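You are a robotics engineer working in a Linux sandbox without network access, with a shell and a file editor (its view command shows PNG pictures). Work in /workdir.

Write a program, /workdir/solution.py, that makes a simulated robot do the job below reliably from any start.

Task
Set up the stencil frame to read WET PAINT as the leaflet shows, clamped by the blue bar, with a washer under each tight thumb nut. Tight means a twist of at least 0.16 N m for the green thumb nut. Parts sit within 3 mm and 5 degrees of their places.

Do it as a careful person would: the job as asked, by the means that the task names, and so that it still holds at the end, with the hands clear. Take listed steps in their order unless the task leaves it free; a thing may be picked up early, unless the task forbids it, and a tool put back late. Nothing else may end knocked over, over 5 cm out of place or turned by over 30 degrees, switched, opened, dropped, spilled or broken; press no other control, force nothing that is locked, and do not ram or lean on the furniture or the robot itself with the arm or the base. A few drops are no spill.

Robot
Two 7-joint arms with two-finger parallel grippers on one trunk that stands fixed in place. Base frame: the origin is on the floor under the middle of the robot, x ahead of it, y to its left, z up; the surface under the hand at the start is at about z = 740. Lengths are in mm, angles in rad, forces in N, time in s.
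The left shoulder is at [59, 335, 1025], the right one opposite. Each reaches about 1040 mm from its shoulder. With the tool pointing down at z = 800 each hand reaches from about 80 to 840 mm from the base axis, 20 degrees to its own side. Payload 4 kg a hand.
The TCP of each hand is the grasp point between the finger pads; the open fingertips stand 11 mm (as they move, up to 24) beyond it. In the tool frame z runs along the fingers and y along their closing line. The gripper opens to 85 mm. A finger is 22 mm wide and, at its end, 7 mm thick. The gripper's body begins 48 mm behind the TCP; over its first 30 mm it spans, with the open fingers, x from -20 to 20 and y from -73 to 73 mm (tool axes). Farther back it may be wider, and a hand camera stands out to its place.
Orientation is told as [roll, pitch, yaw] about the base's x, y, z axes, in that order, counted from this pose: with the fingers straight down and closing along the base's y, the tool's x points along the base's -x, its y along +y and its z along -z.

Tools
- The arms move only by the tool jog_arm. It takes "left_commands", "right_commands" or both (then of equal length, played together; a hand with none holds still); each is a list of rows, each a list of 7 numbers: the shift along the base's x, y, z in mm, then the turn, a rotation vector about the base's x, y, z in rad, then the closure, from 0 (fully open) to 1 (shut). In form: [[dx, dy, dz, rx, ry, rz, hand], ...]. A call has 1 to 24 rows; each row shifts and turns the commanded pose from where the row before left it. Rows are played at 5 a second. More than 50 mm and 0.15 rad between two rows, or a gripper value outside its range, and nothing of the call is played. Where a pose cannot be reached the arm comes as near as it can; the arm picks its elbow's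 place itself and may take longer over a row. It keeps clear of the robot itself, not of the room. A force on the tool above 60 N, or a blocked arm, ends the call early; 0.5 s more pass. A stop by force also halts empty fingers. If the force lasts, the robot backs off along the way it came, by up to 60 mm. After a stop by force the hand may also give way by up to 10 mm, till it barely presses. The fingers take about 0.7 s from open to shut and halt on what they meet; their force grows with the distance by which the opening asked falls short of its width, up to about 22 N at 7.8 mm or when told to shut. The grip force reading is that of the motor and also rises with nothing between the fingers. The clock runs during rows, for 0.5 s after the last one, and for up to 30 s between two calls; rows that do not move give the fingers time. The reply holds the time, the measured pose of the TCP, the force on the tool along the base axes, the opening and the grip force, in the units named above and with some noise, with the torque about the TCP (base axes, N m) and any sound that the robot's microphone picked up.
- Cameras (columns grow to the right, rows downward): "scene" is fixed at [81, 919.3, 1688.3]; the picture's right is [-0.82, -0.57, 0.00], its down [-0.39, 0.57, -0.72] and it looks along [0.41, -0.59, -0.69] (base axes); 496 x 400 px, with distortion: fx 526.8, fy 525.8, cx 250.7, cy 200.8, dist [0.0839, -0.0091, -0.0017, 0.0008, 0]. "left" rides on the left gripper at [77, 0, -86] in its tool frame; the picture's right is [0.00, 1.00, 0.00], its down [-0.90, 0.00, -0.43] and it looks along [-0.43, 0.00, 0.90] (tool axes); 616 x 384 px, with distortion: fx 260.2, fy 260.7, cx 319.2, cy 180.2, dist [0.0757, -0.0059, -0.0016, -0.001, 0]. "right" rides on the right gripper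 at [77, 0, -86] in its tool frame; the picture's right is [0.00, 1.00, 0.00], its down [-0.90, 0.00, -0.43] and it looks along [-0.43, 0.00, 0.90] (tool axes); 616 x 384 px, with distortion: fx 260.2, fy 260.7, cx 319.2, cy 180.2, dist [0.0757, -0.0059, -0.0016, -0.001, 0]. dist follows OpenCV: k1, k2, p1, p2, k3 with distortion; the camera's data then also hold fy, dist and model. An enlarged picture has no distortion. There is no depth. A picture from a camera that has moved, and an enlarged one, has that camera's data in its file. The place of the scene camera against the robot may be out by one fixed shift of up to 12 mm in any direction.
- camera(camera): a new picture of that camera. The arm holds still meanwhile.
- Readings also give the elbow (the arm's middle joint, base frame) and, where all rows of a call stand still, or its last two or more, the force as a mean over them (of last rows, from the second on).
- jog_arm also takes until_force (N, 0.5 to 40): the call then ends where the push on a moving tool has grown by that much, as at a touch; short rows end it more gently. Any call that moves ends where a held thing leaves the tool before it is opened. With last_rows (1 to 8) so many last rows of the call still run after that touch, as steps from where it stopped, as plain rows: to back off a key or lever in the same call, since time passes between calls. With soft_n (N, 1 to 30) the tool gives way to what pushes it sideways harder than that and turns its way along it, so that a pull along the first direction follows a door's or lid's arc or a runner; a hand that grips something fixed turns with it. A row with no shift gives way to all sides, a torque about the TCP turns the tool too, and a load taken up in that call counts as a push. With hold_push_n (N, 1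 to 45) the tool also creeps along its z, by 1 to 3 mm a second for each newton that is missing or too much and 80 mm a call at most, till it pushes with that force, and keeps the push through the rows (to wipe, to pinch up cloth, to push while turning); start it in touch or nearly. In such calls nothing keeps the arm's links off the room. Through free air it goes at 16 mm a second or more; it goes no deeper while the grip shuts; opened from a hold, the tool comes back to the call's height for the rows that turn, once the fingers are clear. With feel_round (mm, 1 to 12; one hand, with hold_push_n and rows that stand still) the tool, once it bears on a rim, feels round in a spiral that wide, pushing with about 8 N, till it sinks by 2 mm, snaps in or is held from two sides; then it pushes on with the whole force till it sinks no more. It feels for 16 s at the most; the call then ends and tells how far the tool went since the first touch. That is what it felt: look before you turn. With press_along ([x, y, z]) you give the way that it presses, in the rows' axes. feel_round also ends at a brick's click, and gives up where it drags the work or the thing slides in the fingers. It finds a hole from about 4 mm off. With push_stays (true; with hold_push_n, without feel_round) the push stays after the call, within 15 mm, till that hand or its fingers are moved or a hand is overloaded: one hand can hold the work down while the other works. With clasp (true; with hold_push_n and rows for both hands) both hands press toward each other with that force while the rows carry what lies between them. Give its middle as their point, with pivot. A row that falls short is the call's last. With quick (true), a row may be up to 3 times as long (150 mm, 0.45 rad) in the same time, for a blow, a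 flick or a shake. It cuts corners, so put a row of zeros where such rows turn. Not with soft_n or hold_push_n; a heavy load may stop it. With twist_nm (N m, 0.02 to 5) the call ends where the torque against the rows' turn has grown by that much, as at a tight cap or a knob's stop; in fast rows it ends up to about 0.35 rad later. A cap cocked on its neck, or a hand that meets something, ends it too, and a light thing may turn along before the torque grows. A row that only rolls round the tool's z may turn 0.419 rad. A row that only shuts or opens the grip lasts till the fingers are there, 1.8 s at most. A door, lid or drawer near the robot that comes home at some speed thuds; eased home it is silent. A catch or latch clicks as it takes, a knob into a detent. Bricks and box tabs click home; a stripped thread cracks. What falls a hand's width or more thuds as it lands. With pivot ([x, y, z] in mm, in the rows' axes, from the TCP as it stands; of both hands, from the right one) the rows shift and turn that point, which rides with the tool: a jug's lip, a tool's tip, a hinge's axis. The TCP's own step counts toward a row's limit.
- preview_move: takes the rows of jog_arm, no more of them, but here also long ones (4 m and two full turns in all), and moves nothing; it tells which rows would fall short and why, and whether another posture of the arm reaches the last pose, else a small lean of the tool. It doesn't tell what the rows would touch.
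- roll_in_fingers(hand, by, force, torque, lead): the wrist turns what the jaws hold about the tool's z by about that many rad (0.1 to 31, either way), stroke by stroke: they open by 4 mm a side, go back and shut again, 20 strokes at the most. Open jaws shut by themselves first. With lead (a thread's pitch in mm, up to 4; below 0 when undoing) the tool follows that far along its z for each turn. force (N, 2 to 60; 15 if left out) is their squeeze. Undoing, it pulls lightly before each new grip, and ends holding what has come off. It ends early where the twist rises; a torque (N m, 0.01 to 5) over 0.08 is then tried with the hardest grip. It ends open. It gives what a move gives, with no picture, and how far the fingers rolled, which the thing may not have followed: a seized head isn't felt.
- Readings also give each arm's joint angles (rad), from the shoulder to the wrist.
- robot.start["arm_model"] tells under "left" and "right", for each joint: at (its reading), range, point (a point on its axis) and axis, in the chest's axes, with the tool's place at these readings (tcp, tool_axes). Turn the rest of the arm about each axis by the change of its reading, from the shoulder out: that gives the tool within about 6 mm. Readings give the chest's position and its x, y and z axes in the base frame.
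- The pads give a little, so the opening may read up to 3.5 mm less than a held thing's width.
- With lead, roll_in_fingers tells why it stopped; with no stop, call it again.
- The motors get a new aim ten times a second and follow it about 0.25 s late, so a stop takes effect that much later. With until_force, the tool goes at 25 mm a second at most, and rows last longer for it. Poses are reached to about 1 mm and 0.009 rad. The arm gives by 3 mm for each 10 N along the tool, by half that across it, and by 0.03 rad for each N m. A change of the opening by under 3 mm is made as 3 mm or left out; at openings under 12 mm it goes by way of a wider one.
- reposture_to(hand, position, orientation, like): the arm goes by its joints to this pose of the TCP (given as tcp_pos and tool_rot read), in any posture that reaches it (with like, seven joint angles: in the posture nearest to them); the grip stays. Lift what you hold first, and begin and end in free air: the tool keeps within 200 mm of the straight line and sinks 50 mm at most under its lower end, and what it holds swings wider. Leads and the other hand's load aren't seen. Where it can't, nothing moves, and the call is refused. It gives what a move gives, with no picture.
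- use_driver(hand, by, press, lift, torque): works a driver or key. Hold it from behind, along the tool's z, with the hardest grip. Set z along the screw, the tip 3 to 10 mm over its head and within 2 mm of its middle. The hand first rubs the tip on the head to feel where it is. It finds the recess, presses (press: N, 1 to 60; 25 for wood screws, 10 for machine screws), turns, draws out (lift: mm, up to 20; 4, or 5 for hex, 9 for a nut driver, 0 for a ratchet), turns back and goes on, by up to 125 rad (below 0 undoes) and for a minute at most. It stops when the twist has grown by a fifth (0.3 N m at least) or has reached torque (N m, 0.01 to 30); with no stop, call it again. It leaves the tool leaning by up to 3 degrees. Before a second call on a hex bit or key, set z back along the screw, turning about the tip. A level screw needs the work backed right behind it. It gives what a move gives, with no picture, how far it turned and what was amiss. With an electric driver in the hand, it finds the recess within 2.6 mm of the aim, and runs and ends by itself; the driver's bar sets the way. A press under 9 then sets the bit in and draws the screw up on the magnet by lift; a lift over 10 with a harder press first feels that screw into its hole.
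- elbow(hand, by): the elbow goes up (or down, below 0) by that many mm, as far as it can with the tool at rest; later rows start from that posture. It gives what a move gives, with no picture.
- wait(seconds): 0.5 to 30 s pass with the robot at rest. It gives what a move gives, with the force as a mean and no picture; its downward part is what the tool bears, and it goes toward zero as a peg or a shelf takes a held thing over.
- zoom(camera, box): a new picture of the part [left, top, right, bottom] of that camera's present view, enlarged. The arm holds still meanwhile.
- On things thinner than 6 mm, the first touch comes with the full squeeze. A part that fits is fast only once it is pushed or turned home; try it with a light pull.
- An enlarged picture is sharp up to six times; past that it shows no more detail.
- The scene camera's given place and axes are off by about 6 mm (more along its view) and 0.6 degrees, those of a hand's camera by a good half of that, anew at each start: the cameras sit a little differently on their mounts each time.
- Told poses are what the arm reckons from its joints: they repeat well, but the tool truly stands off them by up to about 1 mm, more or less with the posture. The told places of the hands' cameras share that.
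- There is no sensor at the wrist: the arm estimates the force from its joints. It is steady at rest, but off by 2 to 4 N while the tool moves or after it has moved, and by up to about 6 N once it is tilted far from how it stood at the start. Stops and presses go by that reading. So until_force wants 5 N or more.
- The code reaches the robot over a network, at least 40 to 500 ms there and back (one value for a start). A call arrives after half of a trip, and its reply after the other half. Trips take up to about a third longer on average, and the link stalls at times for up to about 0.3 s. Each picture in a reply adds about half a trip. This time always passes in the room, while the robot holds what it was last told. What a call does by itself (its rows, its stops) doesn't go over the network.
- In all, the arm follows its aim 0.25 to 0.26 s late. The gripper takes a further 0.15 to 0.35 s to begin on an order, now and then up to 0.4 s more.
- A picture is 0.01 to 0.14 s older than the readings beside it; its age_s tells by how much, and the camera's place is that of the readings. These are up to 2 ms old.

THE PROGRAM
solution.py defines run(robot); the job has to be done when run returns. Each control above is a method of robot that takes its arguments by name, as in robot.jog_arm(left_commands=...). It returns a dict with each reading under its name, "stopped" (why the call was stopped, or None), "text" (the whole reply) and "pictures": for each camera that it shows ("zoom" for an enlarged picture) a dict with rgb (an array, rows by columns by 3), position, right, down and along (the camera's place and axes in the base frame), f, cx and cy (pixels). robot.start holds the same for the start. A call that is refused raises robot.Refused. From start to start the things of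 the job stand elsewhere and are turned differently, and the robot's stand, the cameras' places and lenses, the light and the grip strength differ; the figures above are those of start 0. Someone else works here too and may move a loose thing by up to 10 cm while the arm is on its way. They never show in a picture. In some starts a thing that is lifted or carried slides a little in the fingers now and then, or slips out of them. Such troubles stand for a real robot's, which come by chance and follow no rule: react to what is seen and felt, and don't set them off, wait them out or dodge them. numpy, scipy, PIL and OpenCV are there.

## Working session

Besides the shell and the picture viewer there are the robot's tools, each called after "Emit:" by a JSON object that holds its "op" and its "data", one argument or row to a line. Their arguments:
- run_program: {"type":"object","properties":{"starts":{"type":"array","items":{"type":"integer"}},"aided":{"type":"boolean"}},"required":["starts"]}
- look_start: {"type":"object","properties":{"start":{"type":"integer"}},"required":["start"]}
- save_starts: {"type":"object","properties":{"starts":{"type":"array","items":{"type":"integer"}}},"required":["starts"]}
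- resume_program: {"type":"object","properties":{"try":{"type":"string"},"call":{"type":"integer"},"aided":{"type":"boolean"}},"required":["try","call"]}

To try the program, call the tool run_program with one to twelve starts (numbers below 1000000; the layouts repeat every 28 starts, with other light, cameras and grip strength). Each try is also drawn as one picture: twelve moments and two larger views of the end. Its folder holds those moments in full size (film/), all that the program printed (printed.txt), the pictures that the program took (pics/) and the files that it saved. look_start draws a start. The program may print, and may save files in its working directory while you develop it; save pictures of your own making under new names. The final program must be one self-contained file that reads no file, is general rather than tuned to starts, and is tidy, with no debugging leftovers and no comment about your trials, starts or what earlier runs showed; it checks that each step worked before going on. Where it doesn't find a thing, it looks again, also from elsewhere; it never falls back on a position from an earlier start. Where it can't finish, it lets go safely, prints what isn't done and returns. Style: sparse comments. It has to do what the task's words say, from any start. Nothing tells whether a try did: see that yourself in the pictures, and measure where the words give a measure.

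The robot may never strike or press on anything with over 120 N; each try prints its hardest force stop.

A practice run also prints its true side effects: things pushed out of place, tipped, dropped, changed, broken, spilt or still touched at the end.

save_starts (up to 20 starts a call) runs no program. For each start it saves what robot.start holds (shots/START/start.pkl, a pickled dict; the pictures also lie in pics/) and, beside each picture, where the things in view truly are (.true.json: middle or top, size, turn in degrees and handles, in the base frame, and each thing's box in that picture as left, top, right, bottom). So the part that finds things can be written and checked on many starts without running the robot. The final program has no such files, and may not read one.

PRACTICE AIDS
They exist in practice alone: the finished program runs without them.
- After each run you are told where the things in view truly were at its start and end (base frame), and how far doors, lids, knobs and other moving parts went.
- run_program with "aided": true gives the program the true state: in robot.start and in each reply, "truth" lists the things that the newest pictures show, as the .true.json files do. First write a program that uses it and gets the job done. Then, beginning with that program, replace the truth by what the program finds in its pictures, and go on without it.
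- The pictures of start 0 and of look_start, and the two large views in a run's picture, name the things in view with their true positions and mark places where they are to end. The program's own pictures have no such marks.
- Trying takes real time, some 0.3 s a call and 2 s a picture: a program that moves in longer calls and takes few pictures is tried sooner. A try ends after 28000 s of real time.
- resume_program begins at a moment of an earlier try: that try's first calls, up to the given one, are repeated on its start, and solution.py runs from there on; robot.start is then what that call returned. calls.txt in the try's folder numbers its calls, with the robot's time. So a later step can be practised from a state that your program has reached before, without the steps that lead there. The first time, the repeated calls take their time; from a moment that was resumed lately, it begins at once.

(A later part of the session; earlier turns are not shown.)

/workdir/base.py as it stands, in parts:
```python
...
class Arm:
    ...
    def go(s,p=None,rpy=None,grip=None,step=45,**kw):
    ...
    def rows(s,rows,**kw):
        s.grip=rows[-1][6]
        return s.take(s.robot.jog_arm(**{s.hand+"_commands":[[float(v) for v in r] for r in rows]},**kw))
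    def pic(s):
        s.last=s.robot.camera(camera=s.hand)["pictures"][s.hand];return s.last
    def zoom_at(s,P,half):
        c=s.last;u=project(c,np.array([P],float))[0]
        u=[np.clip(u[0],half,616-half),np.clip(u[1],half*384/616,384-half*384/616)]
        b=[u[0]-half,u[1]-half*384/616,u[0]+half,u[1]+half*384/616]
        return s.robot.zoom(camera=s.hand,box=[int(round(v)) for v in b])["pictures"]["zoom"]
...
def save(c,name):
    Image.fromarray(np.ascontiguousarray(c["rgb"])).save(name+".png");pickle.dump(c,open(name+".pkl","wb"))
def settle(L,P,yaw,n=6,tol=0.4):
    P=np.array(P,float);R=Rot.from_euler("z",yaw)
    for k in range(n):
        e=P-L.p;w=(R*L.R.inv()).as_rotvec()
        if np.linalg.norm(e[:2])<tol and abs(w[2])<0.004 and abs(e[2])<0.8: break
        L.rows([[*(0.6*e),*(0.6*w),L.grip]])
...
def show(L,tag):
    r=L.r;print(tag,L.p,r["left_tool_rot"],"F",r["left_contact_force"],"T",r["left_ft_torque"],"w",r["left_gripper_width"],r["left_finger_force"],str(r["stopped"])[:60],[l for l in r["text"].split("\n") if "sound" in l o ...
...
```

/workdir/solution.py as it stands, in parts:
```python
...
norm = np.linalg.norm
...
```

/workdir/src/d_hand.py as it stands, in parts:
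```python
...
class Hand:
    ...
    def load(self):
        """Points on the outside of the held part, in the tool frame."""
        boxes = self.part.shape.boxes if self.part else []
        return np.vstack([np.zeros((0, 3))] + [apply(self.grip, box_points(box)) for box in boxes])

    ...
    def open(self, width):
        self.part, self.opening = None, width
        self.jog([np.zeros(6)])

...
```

```bash
cd /workdir && cat base.py mo.py off.py t5.py tb.py ed.py mk.sh; ls runs | tail -30; grep -n "nut" runs/034_start8/printed.txt | head -80
```

```text
import numpy as np, cv2, pickle
from scipy.spatial.transform import Rotation as Rot
from PIL import Image
R0=np.diag([-1.0,1.0,-1.0])
class Arm:
    def __init__(s,robot,hand):
        s.robot=robot;s.hand=hand;s.grip=0.0;s.take(robot.start)
    def take(s,r):
        s.r=r
        if s.hand+"_tcp_pos" in r:
            s.p=np.array(r[s.hand+"_tcp_pos"],float);s.R=Rot.from_euler("xyz",r[s.hand+"_tool_rot"])
        return r
    def go(s,p=None,rpy=None,grip=None,step=45,**kw):
        p=s.p if p is None else np.array(p,float)
        R=s.R if rpy is None else Rot.from_euler("xyz",rpy)
        if grip is not None: s.grip=grip
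        d=p-s.p;w=(R*s.R.inv()).as_rotvec()
        n=max(1,int(np.ceil(max(np.linalg.norm(d)/step,np.linalg.norm(w)/0.14))))
        rows=[[*map(float,d/n),*map(float,w/n),s.grip]]*n
        for i in range(0,n,24):
            r=s.take(s.robot.jog_arm(**{s.hand+"_commands":rows[i:i+24]},**kw))
        return r
    def rows(s,rows,**kw):
        s.grip=rows[-1][6]
        return s.take(s.robot.jog_arm(**{s.hand+"_commands":[[float(v) for v in r] for r in rows]},**kw))
    def pic(s):
        s.last=s.robot.camera(camera=s.hand)["pictures"][s.hand];return s.last
    def zoom_at(s,P,half):
        c=s.last;u=project(c,np.array([P],float))[0]
        u=[np.clip(u[0],half,616-half),np.clip(u[1],half*384/616,384-half*384/616)]
        b=[u[0]-half,u[1]-half*384/616,u[0]+half,u[1]+half*384/616]
        return s.robot.zoom(camera=s.hand,box=[int(round(v)) for v in b])["pictures"]["zoom"]
def project(c,P):
    d=np.asarray(P,float)-c["position"];z=d@c["along"];x=d@c["right"]/z;y=d@c["down"]/z
    if "dist" in c:
        k1,k2,p1,p2,k3=c["dist"];r2=x*x+y*y;g=1+k1*r2+k2*r2*r2+k3*r2**3
        x,y=x*g+2*p1*x*y+p2*(r2+2*x*x),y*g+p1*(r2+2*y*y)+2*p2*x*y
    return np.stack([c["cx"]+c["f"]*x,c["cy"]+c.get("fy",c["f"])*y],-1)
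def save(c,name):
    Image.fromarray(np.ascontiguousarray(c["rgb"])).save(name+".png");pickle.dump(c,open(name+".pkl","wb"))
def settle(L,P,yaw,n=6,tol=0.4):
    P=np.array(P,float);R=Rot.from_euler("z",yaw)
    for k in range(n):
        e=P-L.p;w=(R*L.R.inv()).as_rotvec()
        if np.linalg.norm(e[:2])<tol and abs(w[2])<0.004 and abs(e[2])<0.8: break
        L.rows([[*(0.6*e),*(0.6*w),L.grip]])
def W(o,a,u,v): return np.array([o[0]+u*np.cos(a)-v*np.sin(a),o[1]+u*np.sin(a)+v*np.cos(a)])
def show(L,tag):
    r=L.r;print(tag,L.p,r["left_tool_rot"],"F",r["left_contact_force"],"T",r["left_ft_torque"],"w",r["left_gripper_width"],r["left_finger_force"],str(r["stopped"])[:60],[l for l in r["text"].split("\n") if "sound" in l or "hear" in l])
def snap(L,name,P=None,h=110):
    c=L.pic();c["tcp"]=L.p.copy();save(c,name)
    if P is not None: save(L.zoom_at(P,h),name+"_z")
import sys, cv2, numpy as np
# usage: mo.py rundir out scale cols x0,y0,x1,y1|- n1 n2 ...
d, out, scale, cols, crop = sys.argv[1], sys.argv[2], float(sys.argv[3]), int(sys.argv[4]), sys.argv[5]
ims = []
for n in sys.argv[6:]:
    im = cv2.imread("%s/n%03d.jpg" % (d, int(n)))
    if crop != "-":
        x0, y0, x1, y1 = map(int, crop.split(","))
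        im = im[y0:y1, x0:x1]
    im = cv2.resize(im, None, fx=scale, fy=scale, interpolation=cv2.INTER_CUBIC)
    cv2.putText(im, "#" + n, (4, 16), cv2.FONT_HERSHEY_SIMPLEX, 0.6, (255, 255, 255), 2)
    ims.append(im)
h, w = max(i.shape[0] for i in ims), max(i.shape[1] for i in ims)
ims = [cv2.copyMakeBorder(i, 0, h - i.shape[0], 0, w - i.shape[1], cv2.BORDER_CONSTANT) for i in ims]
while len(ims) % cols: ims.append(np.zeros_like(ims[0]))
cv2.imwrite(out, np.vstack([np.hstack(ims[k:k + cols]) for k in range(0, len(ims), cols)]))
from dat import *
import time
for f in ("a_core","b_shapes","c_view"): exec(open(f"src/{f}.py").read())
class H:
    def __init__(s): s.width=0;s.mount=np.eye(4);s.tint=np.ones(3);s.calibrated=False
def tint(p):
    m=np.median(p["rgb"][:200,100:520].reshape(-1,3),0);return m/m.mean()
def draw(view,items,solids=(),k=1):
    im=cv2.resize(view.picture["rgb"],None,fx=k,fy=k,interpolation=cv2.INTER_CUBIC)
    for shape,T in items:
        for e in shape.edges:
            P=view.outline(e,T)[0];P=P[view.shows(P,solids)]
            for x,y in (view.project(P)+.5)*k-.5: im[int(round(y)),int(round(x))]=(255,0,0);
    return im
def truthT(t,z=BENCH): return pose((*t["centre"][:2],z),np.radians(t["yaw"]))
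def show(T): return "(%.1f %.1f %.1f yaw %.2f tilt %.2f)"%(*T[:3,3],np.degrees(yaw_of(T)),np.degrees(tilt_of(T)))
import pickle
def note_data(run, n):
    vs, items, solids = pickle.load(open("runs/%s/n%03d.pkl" % (run, n), "rb"))
    views = []
    for picture, T, tl, tn, fingers in vs:
        h = H(); h.calibrated = True; h.tint = tn
        v = View(picture, h); v.T, v.tool, v.fingers = T, tl, fingers
        views.append(v)
    return views, items, solids
def arrows(view, shape, T, solids=(), k=6, box=None, reach=1.5):
    im = cv2.resize(view.picture["rgb"], None, fx=k, fy=k, interpolation=cv2.INTER_CUBIC)
    for e in shape.edges:
        rows, _ = view.trace(e, T, reach, solids)
        for r in rows:
            p = (view.project(apply(T, r[:3])) + .5) * k - .5; q = (r[3:5] + .5) * k - .5
            cv2.circle(im, tuple(int(round(v)) for v in p), 2, (255, 0, 0), -1)
            if r[8]: cv2.circle(im, tuple(int(round(v)) for v in q), 2, (0, 255, 255), -1)
    if box: im = im[box[1] * k:box[3] * k, box[0] * k:box[2] * k]
    return im
from off import *
import re, glob, sys
old = View.layer
def layer(self, colour):
    if colour.startswith("x") and colour not in self.layers:
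        rgb = cv2.GaussianBlur((self.picture["rgb"] / self.tint).astype(np.float32), (0, 0), 0.7)
        total = rgb.sum(2) + 20
        r, g, b = np.moveaxis(rgb / total[..., None], 2, 0)
        around = cv2.GaussianBlur(total, (0, 0), 12)
        if colour == "x1": L = 4 * (b - r) * total / around
        if colour == "x2": L = np.clip((b - r) / 0.22, -3, 1)
        if colour == "x3": L = (5 * (b - r) - 0.7) * total / around
        if colour == "x4": L = (4 * (b - r) - 1.2) * total / around
        if colour == "x5": L = (5 * (b - r) - 0.7) * total / cv2.GaussianBlur(total, (0, 0), 40)
        self.layers[colour] = L.astype(np.float32)
    return old(self, colour)
View.layer = layer
def bar(colour):
    return Shape("bar", [Edges(BAR.edges[0].rows, colour), BAR.edges[1]], BAR.boxes, 6.0)
def notes(run, kind):
    return [int(m.group(1)) for m in re.finditer(r"#(\d+) %s . bar" % kind, open("runs/%s/printed.txt" % run).read())]
def load(run, n):
    views, items, solids = note_data(run, n)
    for v in views: v.fingers = v.fingers + [(v.fingers[0][0], ((-20, -73, -80), (20, 73, -48)))]
    return views, items, solids
if __name__ == "__main__":
  for run in ("028_start1", "029_start3", "029_start6", "033_start0", "033_start2", "033_start4", "033_start7"):
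    for n in notes(run, "seated")[:3]:
        views, items, solids = load(run, n)
        frame = note_data(run, n - 1)[1][0][1]
        seat = pose((0, STUD_V, 13))
        end = np.sign(apply(inv(frame), views[0].T[:3, 3])[0])
        out = []
        for colour in ("blue", "x1", "x2", "x3", "x4", "x5"):
            f = fit(bar(colour), views, frame @ seat, [1, 1, 1.5, 0.004, 0.004, 0.004], (3, 2, 1.5, 1), solids)
            m = apply(inv(frame) @ f.T, (190 * end, 0, 0)) - apply(seat, (190 * end, 0, 0))
            out.append("%s q%.2f %4.1f %4.1f %4.1f" % (colour, f.quality, *m))
        print(run[4:], n, " | ".join(out))
import pickle, glob, sys, time
import numpy as np
for f in sorted(glob.glob("src/[a-f]_*.py")) + ["src/y_debug.py"]: exec(open(f).read())
SH = {"stencil": STENCIL, "bar": BAR, "washer": WASHER, "nut": NUT}
def state(path):
    hands, parts, leaf, charts = pickle.load(open(path, "rb"))
    class R: pass
    job = Job.__new__(Job)
    real = Hand.__init__
    def init(self, robot, name): vars(self).update(hands[name == "right"]); self.part = self.view = None; self.robot = None
    Hand.__init__ = init
    R.Refused = KeyError; Job.__init__(job, R)
    Hand.__init__ = real
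    job.parts = []
    for name, T, key, rest in parts:
        job.parts.append(Part(SH[name], T, key if name == "stencil" else None, rest))
    job.charts = []
    for picture, T, tint, *_ in charts:
        h = job.hands[0]; h.width = 0; v = View(picture, h); v.T, v.tint = T, tint
        job.charts.append(Chart(v, h.frame))
    job.leaflets = Leaflets(job.charts)
    job.pics = charts
    return job
def drawmap(job, k=0.4):
    im = np.full((int(760 * k), int(1360 * k), 3), 255, np.uint8)
    f = lambda p: (int((720 - p[1]) * k), int((960 - p[0]) * k))
    for y, x in zip(Chart.YS, job.leaflets.front):
        if np.isfinite(x): cv2.line(im, f((x, y)), f((960, y)), (200, 200, 200), 2)
    def poly(T, box, col):
        (a, b, _), (c, d, _) = box
        cv2.polylines(im, [np.array([f(p) for p in apply(T, [(a, b, 0), (c, b, 0), (c, d, 0), (a, d, 0)])])], True, col, 1)
    for box in frame_shape().boxes: poly(job.hands[0].frame, box, (90, 90, 90))
    for p in job.parts:
        for T, box in p.solids(): poly(T, box, {"stencil": (0, 140, 220), "bar": (255, 0, 0), "nut": (0, 160, 0), "washer": (0, 0, 0)}[p.shape.name])
        if p.shape is STENCIL: cv2.putText(im, p.key, f(p.T[:3, 3] + (-8, 8, 0)), 0, 0.4, (0, 0, 0))
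    return im
if __name__ == "__main__":
    ims = []
    for path in sorted(glob.glob("runs/026_start*/state.pkl")):
        job = state(path); name = path.split("start")[1].split("/")[0]
        im = drawmap(job); cv2.putText(im, name, (5, 20), 0, 0.7, (0, 0, 0)); ims.append(im)
        print(name, "shoulder", np.round(job.hands[0].shoulder), round(job.hands[0].span), round(job.hands[0].wrist))
        for key, seat in job.steps:
            t = time.time(); plan, part = min([(job.plan(p, seat), p) for p in job.loose(key)], key=lambda o: (o[0].cost if o[0] else 400) + apart(o[1].T, job.hands[0].frame @ seat) / 10)
            if plan is None or plan.cost > 45: print("   ", repr(key), show(part.T), plan and (round(plan.cost), plan.hand.name, show(plan.grasp @ DOWN), bool(job.seat_for(plan.hand, part.shape, plan.grip, seat))), "%.1fs" % (time.time() - t))
            part.seat = seat; part.T = job.hands[0].frame @ seat
    while len(ims) % 3: ims.append(ims[0] * 0)
    cv2.imwrite("/tmp/a.png", np.vstack([np.hstack(ims[i:i + 3]) for i in range(0, len(ims), 3)]))
def sub(path, old, new):
    path = "src/" + {"a": "a_core", "b": "b_shapes", "c": "c_view", "d": "d_hand", "e": "e_bench", "f": "f_job", "y": "y_debug"}[path] + ".py"
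    s = open(path).read()
    assert s.count(old) == 1, (path, old, s.count(old))
    open(path, "w").write(s.replace(old, new))
def between(path, start, end, new):
    path = "src/" + {"a": "a_core", "b": "b_shapes", "c": "c_view", "d": "d_hand", "e": "e_bench", "f": "f_job", "y": "y_debug"}[path] + ".py"
    s = open(path).read()
    assert s.count(start) == 1, (path, start, s.count(start))
    i = s.index(start); j = s.index(end, i)
    open(path, "w").write(s[:i] + new + s[j:])
cd /workdir; cat src/[a-f]_*.py src/y_debug.py > solution.py; python -m py_compile solution.py
025_start3
026_start28
026_start29
026_start30
026_start31
026_start32
026_start33
026_start35
026_start37
026_start38
026_start40
027_start1
028_start1
029_start0
029_start2
029_start3
029_start4
029_start5
029_start6
030_start6
031_start6
032_start0
033_start0
033_start2
033_start4
033_start7
034_start0
034_start10
034_start8
034_start9
12:  #12 examine 0.92 l nut q1.00 s1.00 (519.6 518.4 740.7 | 0.04 0.01 -2.64)
19:  #19 examine 0.94 l nut q0.93 s1.00 (465.4 47.0 740.3 | -0.06 0.02 2.55)
270:PLAN nut (519.6 518.4 740.7 | 0.04 0.01 -2.64) (4, 'left', '(0.0 0.0 27.8 | 0.00 0.00 60.00)')
271:  #174 examine 0.96 l nut q1.00 s1.00 (519.3 517.7 741.0 | -0.05 0.10 -0.30)
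274:  #176 grip l nut q1.00 s0.75 (-0.6 -0.4 1.1 | 0.01 0.68 -0.01)
277:  #178 grip l nut q1.00 s0.75 (0.1 -0.0 -0.1 | 0.01 0.11 -0.00)
280:  #180 grip l nut q0.98 s0.75 (-0.2 0.0 0.3 | 0.01 -0.31 -0.00)
286:  #182 seated l nut q1.00 s0.65 (-0.1 -0.1 -0.5 | 0.53 0.08 -0.00)
288:PLAN nut (465.4 47.0 740.3 | -0.06 0.02 2.55) (6, 'left', '(0.0 0.0 27.8 | 0.00 0.00 60.00)')
289:  #183 examine 0.96 l nut q1.00 s1.00 (467.1 45.0 740.8 | -0.05 0.16 0.09)
291:HELD nut width 0.0 of 25.6 at [494.   39.9 792.7] before [466.9  45.7 792.5] stopped in row 5 (left hand): the held thing left the tool; the commanded pose is now the measured one
292:TROUBLE Trouble the nut has left the fingers
297:  #188 examine 0.89 l nut q0.90 s1.00 (490.5 84.2 740.7 | -13.99 -2.28 -3.49)
298:PLAN nut (490.5 84.2 740.7 | -13.99 -2.28 -3.49) (2, 'left', '(0.0 0.0 27.8 | 0.00 0.00 60.00)')
299:  #189 confirm l nut q1.00 s1.00 (487.1 86.3 739.3 | -10.19 12.48 -3.98)
302:  #191 grip l nut q0.89 s0.77 (-0.9 -0.7 3.7 | -0.02 -18.38 -0.06)
305:  #193 grip l nut q0.83 s0.77 (0.2 0.0 -0.3 | -0.00 -0.02 -0.04)
308:  #195 grip l nut q0.80 s0.75 (1.6 -0.1 -0.9 | -0.01 -6.32 -0.05)
310:TROUBLE Trouble the nut has turned too far in the fingers
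313:  #198 examine 0.92 l nut q0.98 s1.00 (582.3 -82.5 739.0 | 5.68 -9.15 7.34)
314:PLAN nut (582.3 -82.5 739.0 | 5.68 -9.15 7.34) (4, 'left', '(0.0 0.0 27.8 | 0.00 0.00 -150.00)')
315:  #199 confirm l nut q0.95 s1.00 (582.3 -81.7 738.4 | 9.86 -11.88 5.62)
318:  #201 grip l nut q0.82 s0.73 (-0.2 -0.8 0.8 | 0.00 -2.29 0.00)
321:  #203 grip l nut q0.93 s0.73 (0.1 0.1 -0.6 | 0.01 1.07 0.01)
324:  #205 grip l nut q0.91 s0.73 (-0.3 -0.1 1.4 | -0.02 -3.95 -0.03)
327:  #207 grip l nut q0.89 s0.73 (-0.4 0.3 0.6 | -0.00 -2.71 -0.00)
330:  #209 grip l nut q0.85 s0.78 (2.9 -0.3 -0.6 | 0.09 -33.85 0.26)
332:TROUBLE Trouble the nut has turned too far in the fingers
335:  #212 examine 0.91 l nut q1.00 s1.00 (585.7 -80.1 739.3 | 5.90 -8.67 2.16)
336:PLAN nut (585.7 -80.1 739.3 | 5.90 -8.67 2.16) (3, 'left', '(0.0 0.0 27.8 | 0.00 0.00 -90.00)')
337:  #213 confirm l nut q0.85 s1.00 (581.3 -77.1 740.1 | 16.11 5.77 6.29)
339:PLAN nut (581.3 -77.1 740.1 | 16.11 5.77 3.68) (9, 'right', '(0.0 0.0 27.8 | 0.00 0.00 150.00)')
340:  #214 confirm r nut q0.72 s1.00 (582.9 -78.4 731.9 | 4.82 1.39 6.57)
341:TROUBLE Trouble the fingers came down on something beside the nut
344:  #217 examine 0.91 r nut q0.82 s1.00 (584.8 -80.3 739.7 | 0.06 0.05 -1.87)
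345:PLAN nut (584.8 -80.3 739.7 | 0.06 0.05 -1.87) (6, 'right', '(0.0 0.0 27.8 | 0.00 0.00 150.00)')
346:  #218 examine 0.87 r nut q0.77 s1.00 (586.4 -81.3 738.7 | 0.02 -0.13 0.42)
349:  #220 grip r nut q0.82 s0.75 (-2.3 -0.1 4.7 | -0.00 1.06 0.00)
352:  #222 grip r nut q0.93 s0.75 (-0.3 -0.1 0.6 | -0.01 -0.97 0.01)
355:  #224 grip r nut q0.89 s0.75 (0.1 0.0 -0.4 | 0.02 0.62 -0.00)
358:  #226 grip r nut q0.85 s0.78 (-0.8 0.0 2.1 | -0.00 -6.03 -0.01)
369:  #228 seated r nut q1.00 s0.67 (-0.0 -0.2 -7.4 | 1.01 -0.17 0.00)
372:  #230 seated r nut q1.00 s0.67 (-0.1 0.2 -7.4 | -0.86 -0.27 0.00)
376:  #232 seated r nut q1.00 s0.67 (0.1 -0.1 -6.5 | 0.43 0.13 0.00)
377:TROUBLE Trouble the nut isn't down tight
379:  #234 seated r nut q1.00 s0.67 (-0.0 -0.2 -6.6 | 0.74 0.22 0.00)
383:  #236 seated r nut q1.00 s0.67 (-0.1 0.0 -5.2 | -0.11 -0.86 0.00)
384:TROUBLE Trouble the nut isn't down tight
386:  #238 seated r nut q1.00 s0.67 (-0.2 -0.0 -7.9 | 0.03 -0.76 0.00)
390:  #240 seated r nut q1.00 s0.67 (-0.1 -0.0 -5.1 | 0.07 -0.67 0.00)
391:TROUBLE Trouble the nut isn't down tight
393:  #242 seated r nut q1.00 s0.67 (-0.2 -0.0 -8.0 | -0.01 -0.73 0.00)
397:  #244 seated r nut q1.00 s0.67 (-0.1 -0.2 -5.1 | 0.63 -0.67 -0.00)
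398:TROUBLE Trouble the nut isn't down tight
400:  #246 seated r nut q1.00 s0.67 (-0.2 -0.2 -7.8 | 0.51 -0.75 0.00)
404:  #248 seated r nut q1.00 s0.67 (0.0 -0.3 -6.0 | 1.04 -0.02 -0.00)
405:TROUBLE Trouble the nut isn't down tight
407:  #250 seated r nut q1.00 s0.67 (-0.0 -0.3 -6.8 | 1.21 0.19 0.00)
411:  #252 seated r nut q1.00 s0.67 (-0.1 -0.3 -5.5 | 0.99 -0.51 0.00)
412:TROUBLE Trouble the nut isn't down tight
414:  #254 seated r nut q1.00 s0.68 (-0.1 -0.3 -7.5 | 1.18 -0.72 0.00)
418:  #256 seated r nut q1.00 s0.67 (-0.0 -0.3 -5.4 | 1.02 -0.45 -0.00)
419:TROUBLE Trouble the nut isn't down tight
421:  #258 seated r nut q1.00 s0.67 (-0.1 -0.3 -7.4 | 1.13 -0.39 0.00)
425:  #260 seated r nut q1.00 s0.67 (-0.1 -0.2 -5.3 | 0.90 -0.91 0.00)
426:TROUBLE Trouble the nut isn't down tight
428:  #262 seated r nut q1.00 s0.67 (-0.2 -0.2 -8.2 | 0.97 -0.91 0.00)
432:  #264 seated r nut q1.00 s0.67 (-0.1 -0.0 -5.4 | 0.05 -0.60 0.00)
433:TROUBLE Trouble the nut isn't down tight
435:  #266 seated r nut q1.00 s0.67 (-0.1 -0.1 -7.7 | 0.19 -0.45 0.00)
439:  #268 seated r nut q1.00 s0.67 (0.0 -0.2 -5.9 | 0.74 -0.15 0.00)
440:TROUBLE Trouble the nut isn't down tight
441:Stopped: the nut isn't down tight. Not done: tightening the nuts.
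```

```bash
cd /workdir && python mo.py runs/034_start8 /tmp/a.png 0.8 3 - 183 188 189 191 198 217 218 220 228
```

```text
(no output)
```

View /tmp/a.png

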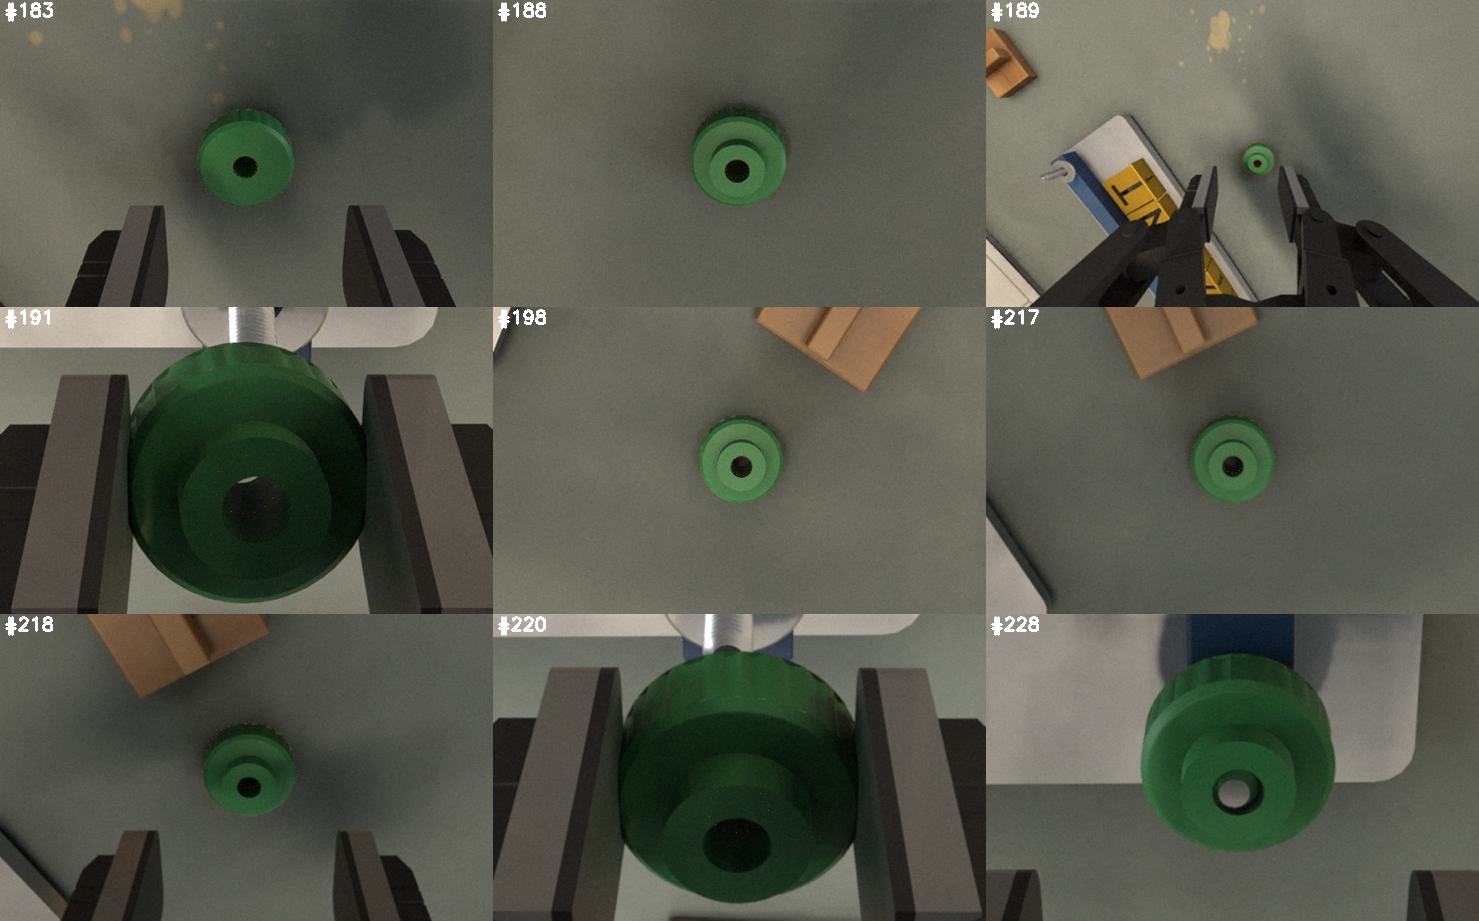

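```bash
cd /workdir && grep -n -B1 -A3 "PLAN washer" runs/034_start9/printed.txt | head -30; grep -l -i "cant" runs/*/printed.txt | head; ls runs | head -40; python - <<'E'
import json,glob
for s in (1,3):
    f=sorted(glob.glob(f"shots/{s}/**/*scene.true.json",recursive=True))[0]
    d=json.load(open(f))
    for t in (d if isinstance(d,list) else d.get("things",d)): print(s,t["name"],t.get("centre"),t.get("size"),t.get("yaw"))
E
```

```text
221-  sits [[0.22, -0.77, -0.76]]
222:PLAN washer (614.9 338.5 756.2 | 0.01 -0.03 82.60) (2, 'left', '(0.0 0.0 20.6 | 0.00 0.00 90.00)')
223-  #149 examine 0.82 l rest q0.94 s1.00 (614.8 338.6 740.8 | -0.05 0.43 82.63)
224-  pick (0.2 -0.2 0.0 | 0.16 -0.15 0.39) 20.2
225-  #150 frame l frame q1.00 s0.23 (-0.0 -0.5 0.3 | -0.04 -0.08 -0.04)
--
236-  sits [[0.16, -0.21, -0.18]]
237:PLAN washer (607.6 -234.4 756.0 | 0.05 -0.04 -73.25) (5, 'right', '(0.0 0.0 20.6 | 0.00 0.00 -90.00)')
238-  #158 examine 0.80 r rest q0.93 s1.00 (609.9 -235.5 740.7 | -0.01 0.32 -73.19)
239-  pick (0.3 -0.4 -0.3 | -0.07 0.26 -0.30) 20.2
240-  #159 frame r frame q1.00 s0.18 (-0.0 -0.0 -0.2 | 0.04 -0.01 0.06)
runs/032_start0/printed.txt
002_start1
003_start0
004_start0
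005_start0
006_start0
007_start0
008_start0
009_start0
010_start0
011_start0
012_start0
013_start0
014_start0
015_start0
016_start0
017_start1
017_start10
017_start11
017_start12
017_start13
017_start2
017_start3
017_start4
017_start5
017_start6
017_start8
017_start9
018_start6
019_start0
020_start6
020_start8
021_start1
022_start1
023_start1
024_start3
025_start3
026_start28
026_start29
026_start30
026_start31
1 stencil frame [576.0, 231.0, 761.0] [412.0, 92.0, 43.0] -89.0
1 letter stencil [696.0, 81.0, 748.0] [36.0, 76.0, 16.0] -94.0
1 letter stencil [681.0, 337.0, 748.0] [36.0, 76.0, 16.0] -91.0
1 letter stencil [770.0, -80.0, 748.0] [36.0, 76.0, 16.0] 55.0
1 blank stencil [697.0, 195.0, 748.0] [36.0, 76.0, 16.0] -92.0
1 letter stencil [761.0, 503.0, 748.0] [36.0, 76.0, 16.0] 53.0
1 letter stencil [689.0, 15.0, 748.0] [36.0, 76.0, 16.0] -101.0
1 letter stencil [689.0, 256.0, 748.0] [36.0, 76.0, 16.0] -84.0
1 letter stencil [686.0, 396.0, 748.0] [36.0, 76.0, 16.0] -85.0
1 letter stencil [693.0, 139.0, 748.0] [36.0, 76.0, 16.0] -89.0
1 blue clamp bar [397.0, 197.0, 746.0] [404.0, 15.0, 12.0] -81.0
1 steel washer [653.0, 508.0, 757.0] [20.0, 20.0, 2.0] 59.0
1 steel washer [632.0, -83.0, 757.0] [20.0, 20.0, 2.0] 86.0
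1 green thumb nut [593.0, 572.0, 748.0] [26.0, 26.0, 16.0] -135.0
1 green thumb nut [507.0, -52.0, 748.0] [26.0, 26.0, 16.0] 99.0
1 orange end disc [520.0, -240.0, 745.0] [40.0, 40.0, 10.0] 90.0
3 stencil frame [613.0, 160.0, 761.0] [412.0, 92.0, 43.0] -90.0
3 letter stencil [739.0, 23.0, 748.0] [36.0, 76.0, 16.0] -90.0
3 letter stencil [730.0, 292.0, 748.0] [36.0, 76.0, 16.0] -84.0
3 letter stencil [598.0, -190.0, 748.0] [36.0, 76.0, 16.0] 37.0
3 blank stencil [729.0, 163.0, 748.0] [36.0, 76.0, 16.0] -106.0
3 letter stencil [685.0, 524.0, 748.0] [36.0, 76.0, 16.0] -95.0
3 letter stencil [748.0, -66.0, 748.0] [36.0, 76.0, 16.0] -93.0
3 letter stencil [741.0, 230.0, 748.0] [36.0, 76.0, 16.0] -87.0
3 letter stencil [769.0, 387.0, 748.0] [36.0, 76.0, 16.0] 51.0
3 letter stencil [719.0, 90.0, 748.0] [36.0, 76.0, 16.0] -105.0
3 blue clamp bar [508.0, 174.0, 746.0] [404.0, 15.0, 12.0] -98.0
3 steel washer [648.0, 465.0, 757.0] [20.0, 20.0, 2.0] 90.0
3 steel washer [725.0, -131.0, 757.0] [20.0, 20.0, 2.0] 99.0
3 green thumb nut [593.0, 466.0, 748.0] [26.0, 26.0, 16.0] -178.0
3 green thumb nut [639.0, -113.0, 748.0] [26.0, 26.0, 16.0] 4.0
3 orange end disc [570.0, -290.0, 745.0] [40.0, 40.0, 10.0] 90.0
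```

```bash
cd /workdir && cp solution.py sol_034.py && cat base.py > solution.py && cat >> solution.py <<'E'
def tr(L, name, near):
    c = L.robot.camera(camera="left")
    ts = [t for t in c.get("truth", []) if name in t["name"]]
    L.last = c["pictures"]["left"]
    return min(ts, key=lambda t: np.linalg.norm(np.array(t["centre"][:2]) - near[:2])) if ts else None
def G(w): return 1 - w / 85
def st(L, w, n=2): return L.rows([[0, 0, 0, 0, 0, 0, G(w)]] * n)
def run(robot):
    L = Arm(robot, "left")
    yaw = np.radians(59 + 90)
    L.go((653, 508, 830), (0, 0, yaw), G(31))
    settle(L, (653, 508, 795), yaw)
    L.go((653, 508, 776.6), step=6, until_force=8)
    st(L, 0); show(L, "held")
    L.go((653, 508, 830))
    P = np.array([480., 520, 0]); yaw = np.radians(110)
    L.go(P + (0, 0, 830), (0, 0, yaw)); L.go(P + (0, 0, 775)); L.go(P + (0, 0, 762), step=3, until_force=6); show(L, "down")
    st(L, 31); L.go(P + (0, 0, 800))
    k = 0
    for name, opening, press, asks in (("ask19", 26, 0.3, [19]), ("ask18", 26, 0.3, [18]), ("ask16", 26, 0.3, [16]), ("steps", 26, 0.3, [22, 18.5, 15, 12]),
                                       ("press18", 26, -2, [18]), ("high", 26, 1.8, [17]), ("shut", 26, 0.3, [0])):
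        t = tr(L, "washer", P); print(name, t and t["centre"])
        P = np.array([*t["centre"][:2], 0])
        st(L, opening)
        L.go(P + (0, 0, 775)); settle(L, P + (0, 0, 772), yaw)
        L.rows([[0, 0, -1, 0, 0, 0, L.grip]] * 14, until_force=6); show(L, " touch")
        L.rows([[0, 0, press, 0, 0, 0, L.grip]] * 1 + [[0, 0, 0, 0, 0, 0, L.grip]] * 2); show(L, " set")
        L.pic(); save(L.zoom_at(P + (0, 0, 741), 52), "%d_a" % k)
        for a in asks:
            st(L, a, 3); show(L, " ask %s" % a)
        L.pic(); save(L.zoom_at(P + (0, 0, 741), 52), "%d_b" % k)
        L.rows([[0, 0, 2, 0, 0, 0, L.grip]] * 6); show(L, " up")
        t = tr(L, "washer", P); print("   now", t and t["centre"])
        save(L.zoom_at(P + (0, 0, 748), 70), "%d_c" % k)
        L.rows([[0, 0, -2, 0, 0, 0, L.grip]] * 5); st(L, 31); L.go(P + (0, 0, 800))
        k += 1
E
```

```text
(no output)
```

Emit:
{"op": "run_program", "data": {
  "starts": [1],
  "aided": true
}}

```text
start 1: the program ran to its end; ended at 158 s after 145 calls; force stops 0; side effects: none; picture: runs/035_start1/film.png
truly, at the start (base frame, mm): stencil frame middle [576.0, 231.0, 761.0], turned -89.0 degrees; letter stencil middle [696.0, 81.0, 748.0], turned -94.0 degrees; letter stencil middle [681.0, 337.0, 748.0], turned -91.0 degrees; letter stencil middle [770.0, -80.0, 748.0], turned 55.0 degrees; blank stencil middle [697.0, 195.0, 748.0], turned -92.0 degrees; letter stencil middle [761.0, 503.0, 748.0], turned 53.0 degrees; letter stencil middle [689.0, 15.0, 748.0], turned -101.0 degrees; letter stencil middle [689.0, 256.0, 748.0], turned -84.0 degrees; letter stencil middle [686.0, 396.0, 748.0], turned -85.0 degrees; letter stencil middle [693.0, 139.0, 748.0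], turned -89.0 degrees; blue clamp bar middle [397.0, 197.0, 746.0], turned -81.0 degrees; steel washer middle [653.0, 508.0, 757.0], turned 59.0 degrees; steel washer middle [632.0, -83.0, 757.0], turned 86.0 degrees; green thumb nut middle [593.0, 572.0, 748.0], turned -135.0 degrees; green thumb nut middle [507.0, -52.0, 748.0], turned 99.0 degrees; orange end disc middle [520.0, -240.0, 745.0], turned 90.0 degrees
truly, at the end (base frame, mm): stencil frame middle [576.0, 231.0, 761.0], turned -89.0 degrees; letter stencil middle [696.0, 81.0, 748.0], turned -94.0 degrees; letter stencil middle [681.0, 337.0, 748.0], turned -91.0 degrees; letter stencil middle [770.0, -80.0, 748.0], turned 55.0 degrees; blank stencil middle [697.0, 195.0, 748.0], turned -92.0 degrees; letter stencil middle [761.0, 503.0, 748.0], turned 53.0 degrees; letter stencil middle [689.0, 15.0, 748.0], turned -101.0 degrees; letter stencil middle [689.0, 256.0, 748.0], turned -84.0 degrees; letter stencil middle [686.0, 396.0, 748.0], turned -85.0 degrees; letter stencil middle [693.0, 139.0, 748.0], turned -89.0 degrees; blue clamp bar middle [397.0, 197.0, 746.0], turned -81.0 degrees; steel washer middle [482.0, 519.0, 741.0], turned 18.0 degrees; steel washer middle [632.0, -83.0, 757.0], turned 86.0 degrees; green thumb nut middle [593.0, 572.0, 748.0], turned -135.0 degrees; green thumb nut middle [507.0, -52.0, 748.0], turned 99.0 degrees; washer rest middle [653.0, 508.0, 748.0], turned -121.0 degrees
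.0, 520.0, 741.0]
 touch [483.5 520.  763.7] [0.002, 0.0, 1.923] F [3.1, 1.0, 0.6] T [-0.41, 0.56, 0.22] w 26.1 0.0 stopped in row 13 (left hand): the force on the tool changed []
 set [483.6 520.1 763.7] [0.002, 0.0, 1.923] F [3.2, 1.1, 0.4] T [-0.43, 0.57, 0.22] w 25.7 0.1 None []
 ask 22 [483.7 520.1 763.9] [0.0, 0.0, 1.923] F [3.0, 1.5, 0.8] T [-0.45, 0.53, 0.19] w 21.4 0.1 None []
 ask 18.5 [483.5 520.2 765.3] [0.0, 0.0, 1.923] F [2.9, 1.6, 3.6] T [-0.31, 0.58, 0.18] w 18.8 0.2 None []
 ask 15 [482.9 520.1 766. ] [0.003, 0.001, 1.923] F [2.1, 0.8, 5.3] T [-0.21, 0.43, 0.33] w 14.9 0.0 None []
 ask 12 [483.2 520.2 766.2] [0.0, 0.001, 1.923] F [2.7, 1.8, 5.7] T [-0.33, 0.47, 0.24] w 8.2 0.1 None []
 up [483.2 520.3 775.8] [0.003, 0.001, 1.923] F [3.4, 2.5, -1.1] T [-0.42, 0.52, -0.03] w 11.9 0.1 None []
   now [484.0, 521.0, 741.0]
press18 [484.0, 521.0, 741.0]
 touch [484.1 521.1 763.8] [-0.002, 0.0, 1.916] F [0.6, 0.9, 1.5] T [-0.41, 0.16, 0.1] w 26.1 0.4 stopped in row 13 (left hand): the force on the tool changed []
 set [484.2 521.1 763.8] [-0.002, 0.0, 1.916] F [0.0, 0.7, 4.8] T [-0.45, 0.22, 0.09] w 26.1 0.6 None []
 ask 18 [484.7 521.2 765.7] [0.0, -0.002, 1.916] F [0.6, 0.3, 7.6] T [-0.29, 0.4, 0.06] w 17.2 3.2 None []
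 up [483.9 520.6 773.5] [0.0, 0.0, 1.916] F [1.2, 1.1, 0.1] T [-0.31, 0.44, 0.12] w 19.1 0.0 None []
   now [483.0, 520.0, 741.0]
high [482.0, 519.0, 741.0]
 touch [482.3 519.2 763.7] [0.0, 0.0, 1.916] F [1.5, 1.1, 0.3] T [-0.42, 0.14, 0.17] w 26.4 0.1 stopped in row 14 (left hand): the force on the tool changed []
 set [482. 519. 765.] [0.0, -0.002, 1.916] F [1.2, 1.3, -0.7] T [-0.14, 0.17, 0.19] w 26.4 0.1 None []
 ask 17 [482.3 519.2 765.7] [0.0, -0.002, 1.916] F [0.6, 0.9, 1.0] T [-0.17, 0.05, 0.11] w 17.2 0.3 None []
 up [481.7 518.8 777.6] [0.0, -0.002, 1.916] F [1.1, 1.6, -1.2] T [-0.4, 0.11, 0.19] w 17.2 0.0 None []
   now [482.0, 519.0, 741.0]
shut [482.0, 519.0, 741.0]
 touch [482.8 519.5 763.7] [0.0, 0.0, 1.916] F [1.7, 0.9, 0.5] T [-0.4, 0.42, 0.2] w 26.4 0.0 stopped in row 13 (left hand): the force on the tool changed []
 set [483.  519.6 763.7] [0.0, -0.002, 1.916] F [2.1, 1.1, 0.1] T [-0.4, 0.43, 0.2] w 26.4 0.1 None []
 ask 0 [482.7 519.1 765.7] [-0.002, -0.002, 1.916] F [0.9, 1.3, 3.5] T [-0.33, 0.29, 0.24] w 0.0 19.4 None []
 up [482.2 519.  770.2] [0.0, -0.002, 1.916] F [1.6, 1.2, -1.3] T [-0.41, 0.38, 0.17] w 0.0 20.9 stopped in row 4 (left hand): the held thing left the tool;  []
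   now [483.0, 520.0, 741.0]
```

```bash
cd /workdir && head -32 runs/035_start1/printed.txt | cut -c1-170; cd runs/035_start1; ls; python - <<'E'
import cv2,numpy as np
ims=[cv2.imread(f"{k}_{c}.png") for k in (0,1,4) for c in "ab"]
cv2.imwrite("/tmp/a.png",np.vstack([np.hstack(ims[i:i+2]) for i in (0,2,4)]))
E
```

```text
held [652.2 508.  777.1] [0.0, -0.003, 2.601] F [0.8, 0.5, 0.8] T [-0.11, 0.14, 0.15] w 20.1 29.0 None []
down [481.  520.4 764.2] [-0.002, 0.002, 1.92] F [1.8, 1.6, 5.7] T [-0.34, 0.4, 0.14] w 20.1 28.5 None []
ask19 [482.0, 520.0, 741.0]
 touch [482.3 519.8 764. ] [0.0, 0.002, 1.92] F [1.0, 1.6, 1.4] T [-0.42, 0.26, 0.17] w 26.1 0.6 stopped in row 13 (left hand): the force on the tool changed []
 set [482.4 519.9 764. ] [-0.002, 0.002, 1.92] F [1.1, 1.7, 0.8] T [-0.42, 0.24, 0.17] w 25.7 0.5 None []
 ask 19 [481.5 519.7 765.1] [0.0, -0.003, 1.921] F [0.5, 0.9, 2.4] T [-0.09, 0.24, 0.27] w 18.8 0.1 None []
 up [481.9 520.3 776.3] [0.0, -0.003, 1.921] F [1.0, 0.6, -1.6] T [-0.29, 0.17, 0.1] w 18.8 0.1 None []
   now [482.0, 520.0, 741.0]
ask18 [482.0, 520.0, 741.0]
 touch [482.5 519.9 763.8] [0.0, -0.003, 1.921] F [1.3, 1.5, 1.9] T [-0.17, 0.08, 0.21] w 25.7 0.0 stopped in row 13 (left hand): the force on the tool changed []
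 set [482.5 519.8 763.8] [0.0, -0.003, 1.921] F [1.2, 1.4, 1.7] T [-0.16, 0.07, 0.22] w 25.7 0.0 None []
 ask 18 [482.6 519.9 765.5] [0.0, -0.003, 1.921] F [0.8, 1.2, 3.8] T [-0.36, 0.29, 0.04] w 18.2 0.3 None []
 up [482.  519.8 776.1] [0.0, -0.003, 1.921] F [0.7, 0.7, -1.4] T [-0.2, 0.26, 0.07] w 17.5 0.1 None []
   now [482.0, 520.0, 741.0]
ask16 [482.0, 520.0, 741.0]
 touch [482.4 520.6 763.8] [0.0, -0.004, 1.922] F [-0.1, 0.2, 1.7] T [-0.26, -0.04, 0.13] w 25.7 0.1 stopped in row 12 (left hand): the force on the tool changed []
 set [482.4 520.6 763.8] [0.0, -0.004, 1.922] F [-0.3, 0.1, 1.4] T [-0.25, -0.06, 0.12] w 25.7 0.2 None []
 ask 16 [483.  520.5 766.1] [-0.004, 0.002, 1.914] F [0.0, -0.8, 4.4] T [-0.04, -0.07, 0.21] w 15.8 0.0 None []
 up [482.1 520.9 775.7] [-0.002, 0.002, 1.914] F [0.0, 0.6, -1.0] T [-0.17, -0.01, 0.1] w 15.8 0.1 None []
   now [483.0, 520.0, 741.0]
steps [483.0, 520.0, 741.0]
 touch [483.5 520.  763.7] [0.002, 0.0, 1.923] F [3.1, 1.0, 0.6] T [-0.41, 0.56, 0.22] w 26.1 0.0 stopped in row 13 (left hand): the force on the tool changed []
 set [483.6 520.1 763.7] [0.002, 0.0, 1.923] F [3.2, 1.1, 0.4] T [-0.43, 0.57, 0.22] w 25.7 0.1 None []
 ask 22 [483.7 520.1 763.9] [0.0, 0.0, 1.923] F [3.0, 1.5, 0.8] T [-0.45, 0.53, 0.19] w 21.4 0.1 None []
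 ask 18.5 [483.5 520.2 765.3] [0.0, 0.0, 1.923] F [2.9, 1.6, 3.6] T [-0.31, 0.58, 0.18] w 18.8 0.2 None []
 ask 15 [482.9 520.1 766. ] [0.003, 0.001, 1.923] F [2.1, 0.8, 5.3] T [-0.21, 0.43, 0.33] w 14.9 0.0 None []
 ask 12 [483.2 520.2 766.2] [0.0, 0.001, 1.923] F [2.7, 1.8, 5.7] T [-0.33, 0.47, 0.24] w 8.2 0.1 None []
 up [483.2 520.3 775.8] [0.003, 0.001, 1.923] F [3.4, 2.5, -1.1] T [-0.42, 0.52, -0.03] w 11.9 0.1 None []
   now [484.0, 521.0, 741.0]
press18 [484.0, 521.0, 741.0]
 touch [484.1 521.1 763.8] [-0.002, 0.0, 1.916] F [0.6, 0.9, 1.5] T [-0.41, 0.16, 0.1] w 26.1 0.4 stopped in row 13 (left hand): the force on the tool changed []
 set [484.2 521.1 763.8] [-0.002, 0.0, 1.916] F [0.0, 0.7, 4.8] T [-0.45, 0.22, 0.09] w 26.1 0.6 None []
0_a.pkl
0_a.png
0_b.pkl
0_b.png
0_c.pkl
0_c.png
1_a.pkl
1_a.png
1_b.pkl
1_b.png
1_c.pkl
1_c.png
2_a.pkl
2_a.png
2_b.pkl
2_b.png
2_c.pkl
2_c.png
3_a.pkl
3_a.png
3_b.pkl
3_b.png
3_c.pkl
3_c.png
4_a.pkl
4_a.png
4_b.pkl
4_b.png
4_c.pkl
4_c.png
5_a.pkl
5_a.png
5_b.pkl
5_b.png
5_c.pkl
5_c.png
6_a.pkl
6_a.png
6_b.pkl
6_b.png
6_c.pkl
6_c.png
calls.txt
film
film.png
pics
printed.txt
solution.py
```

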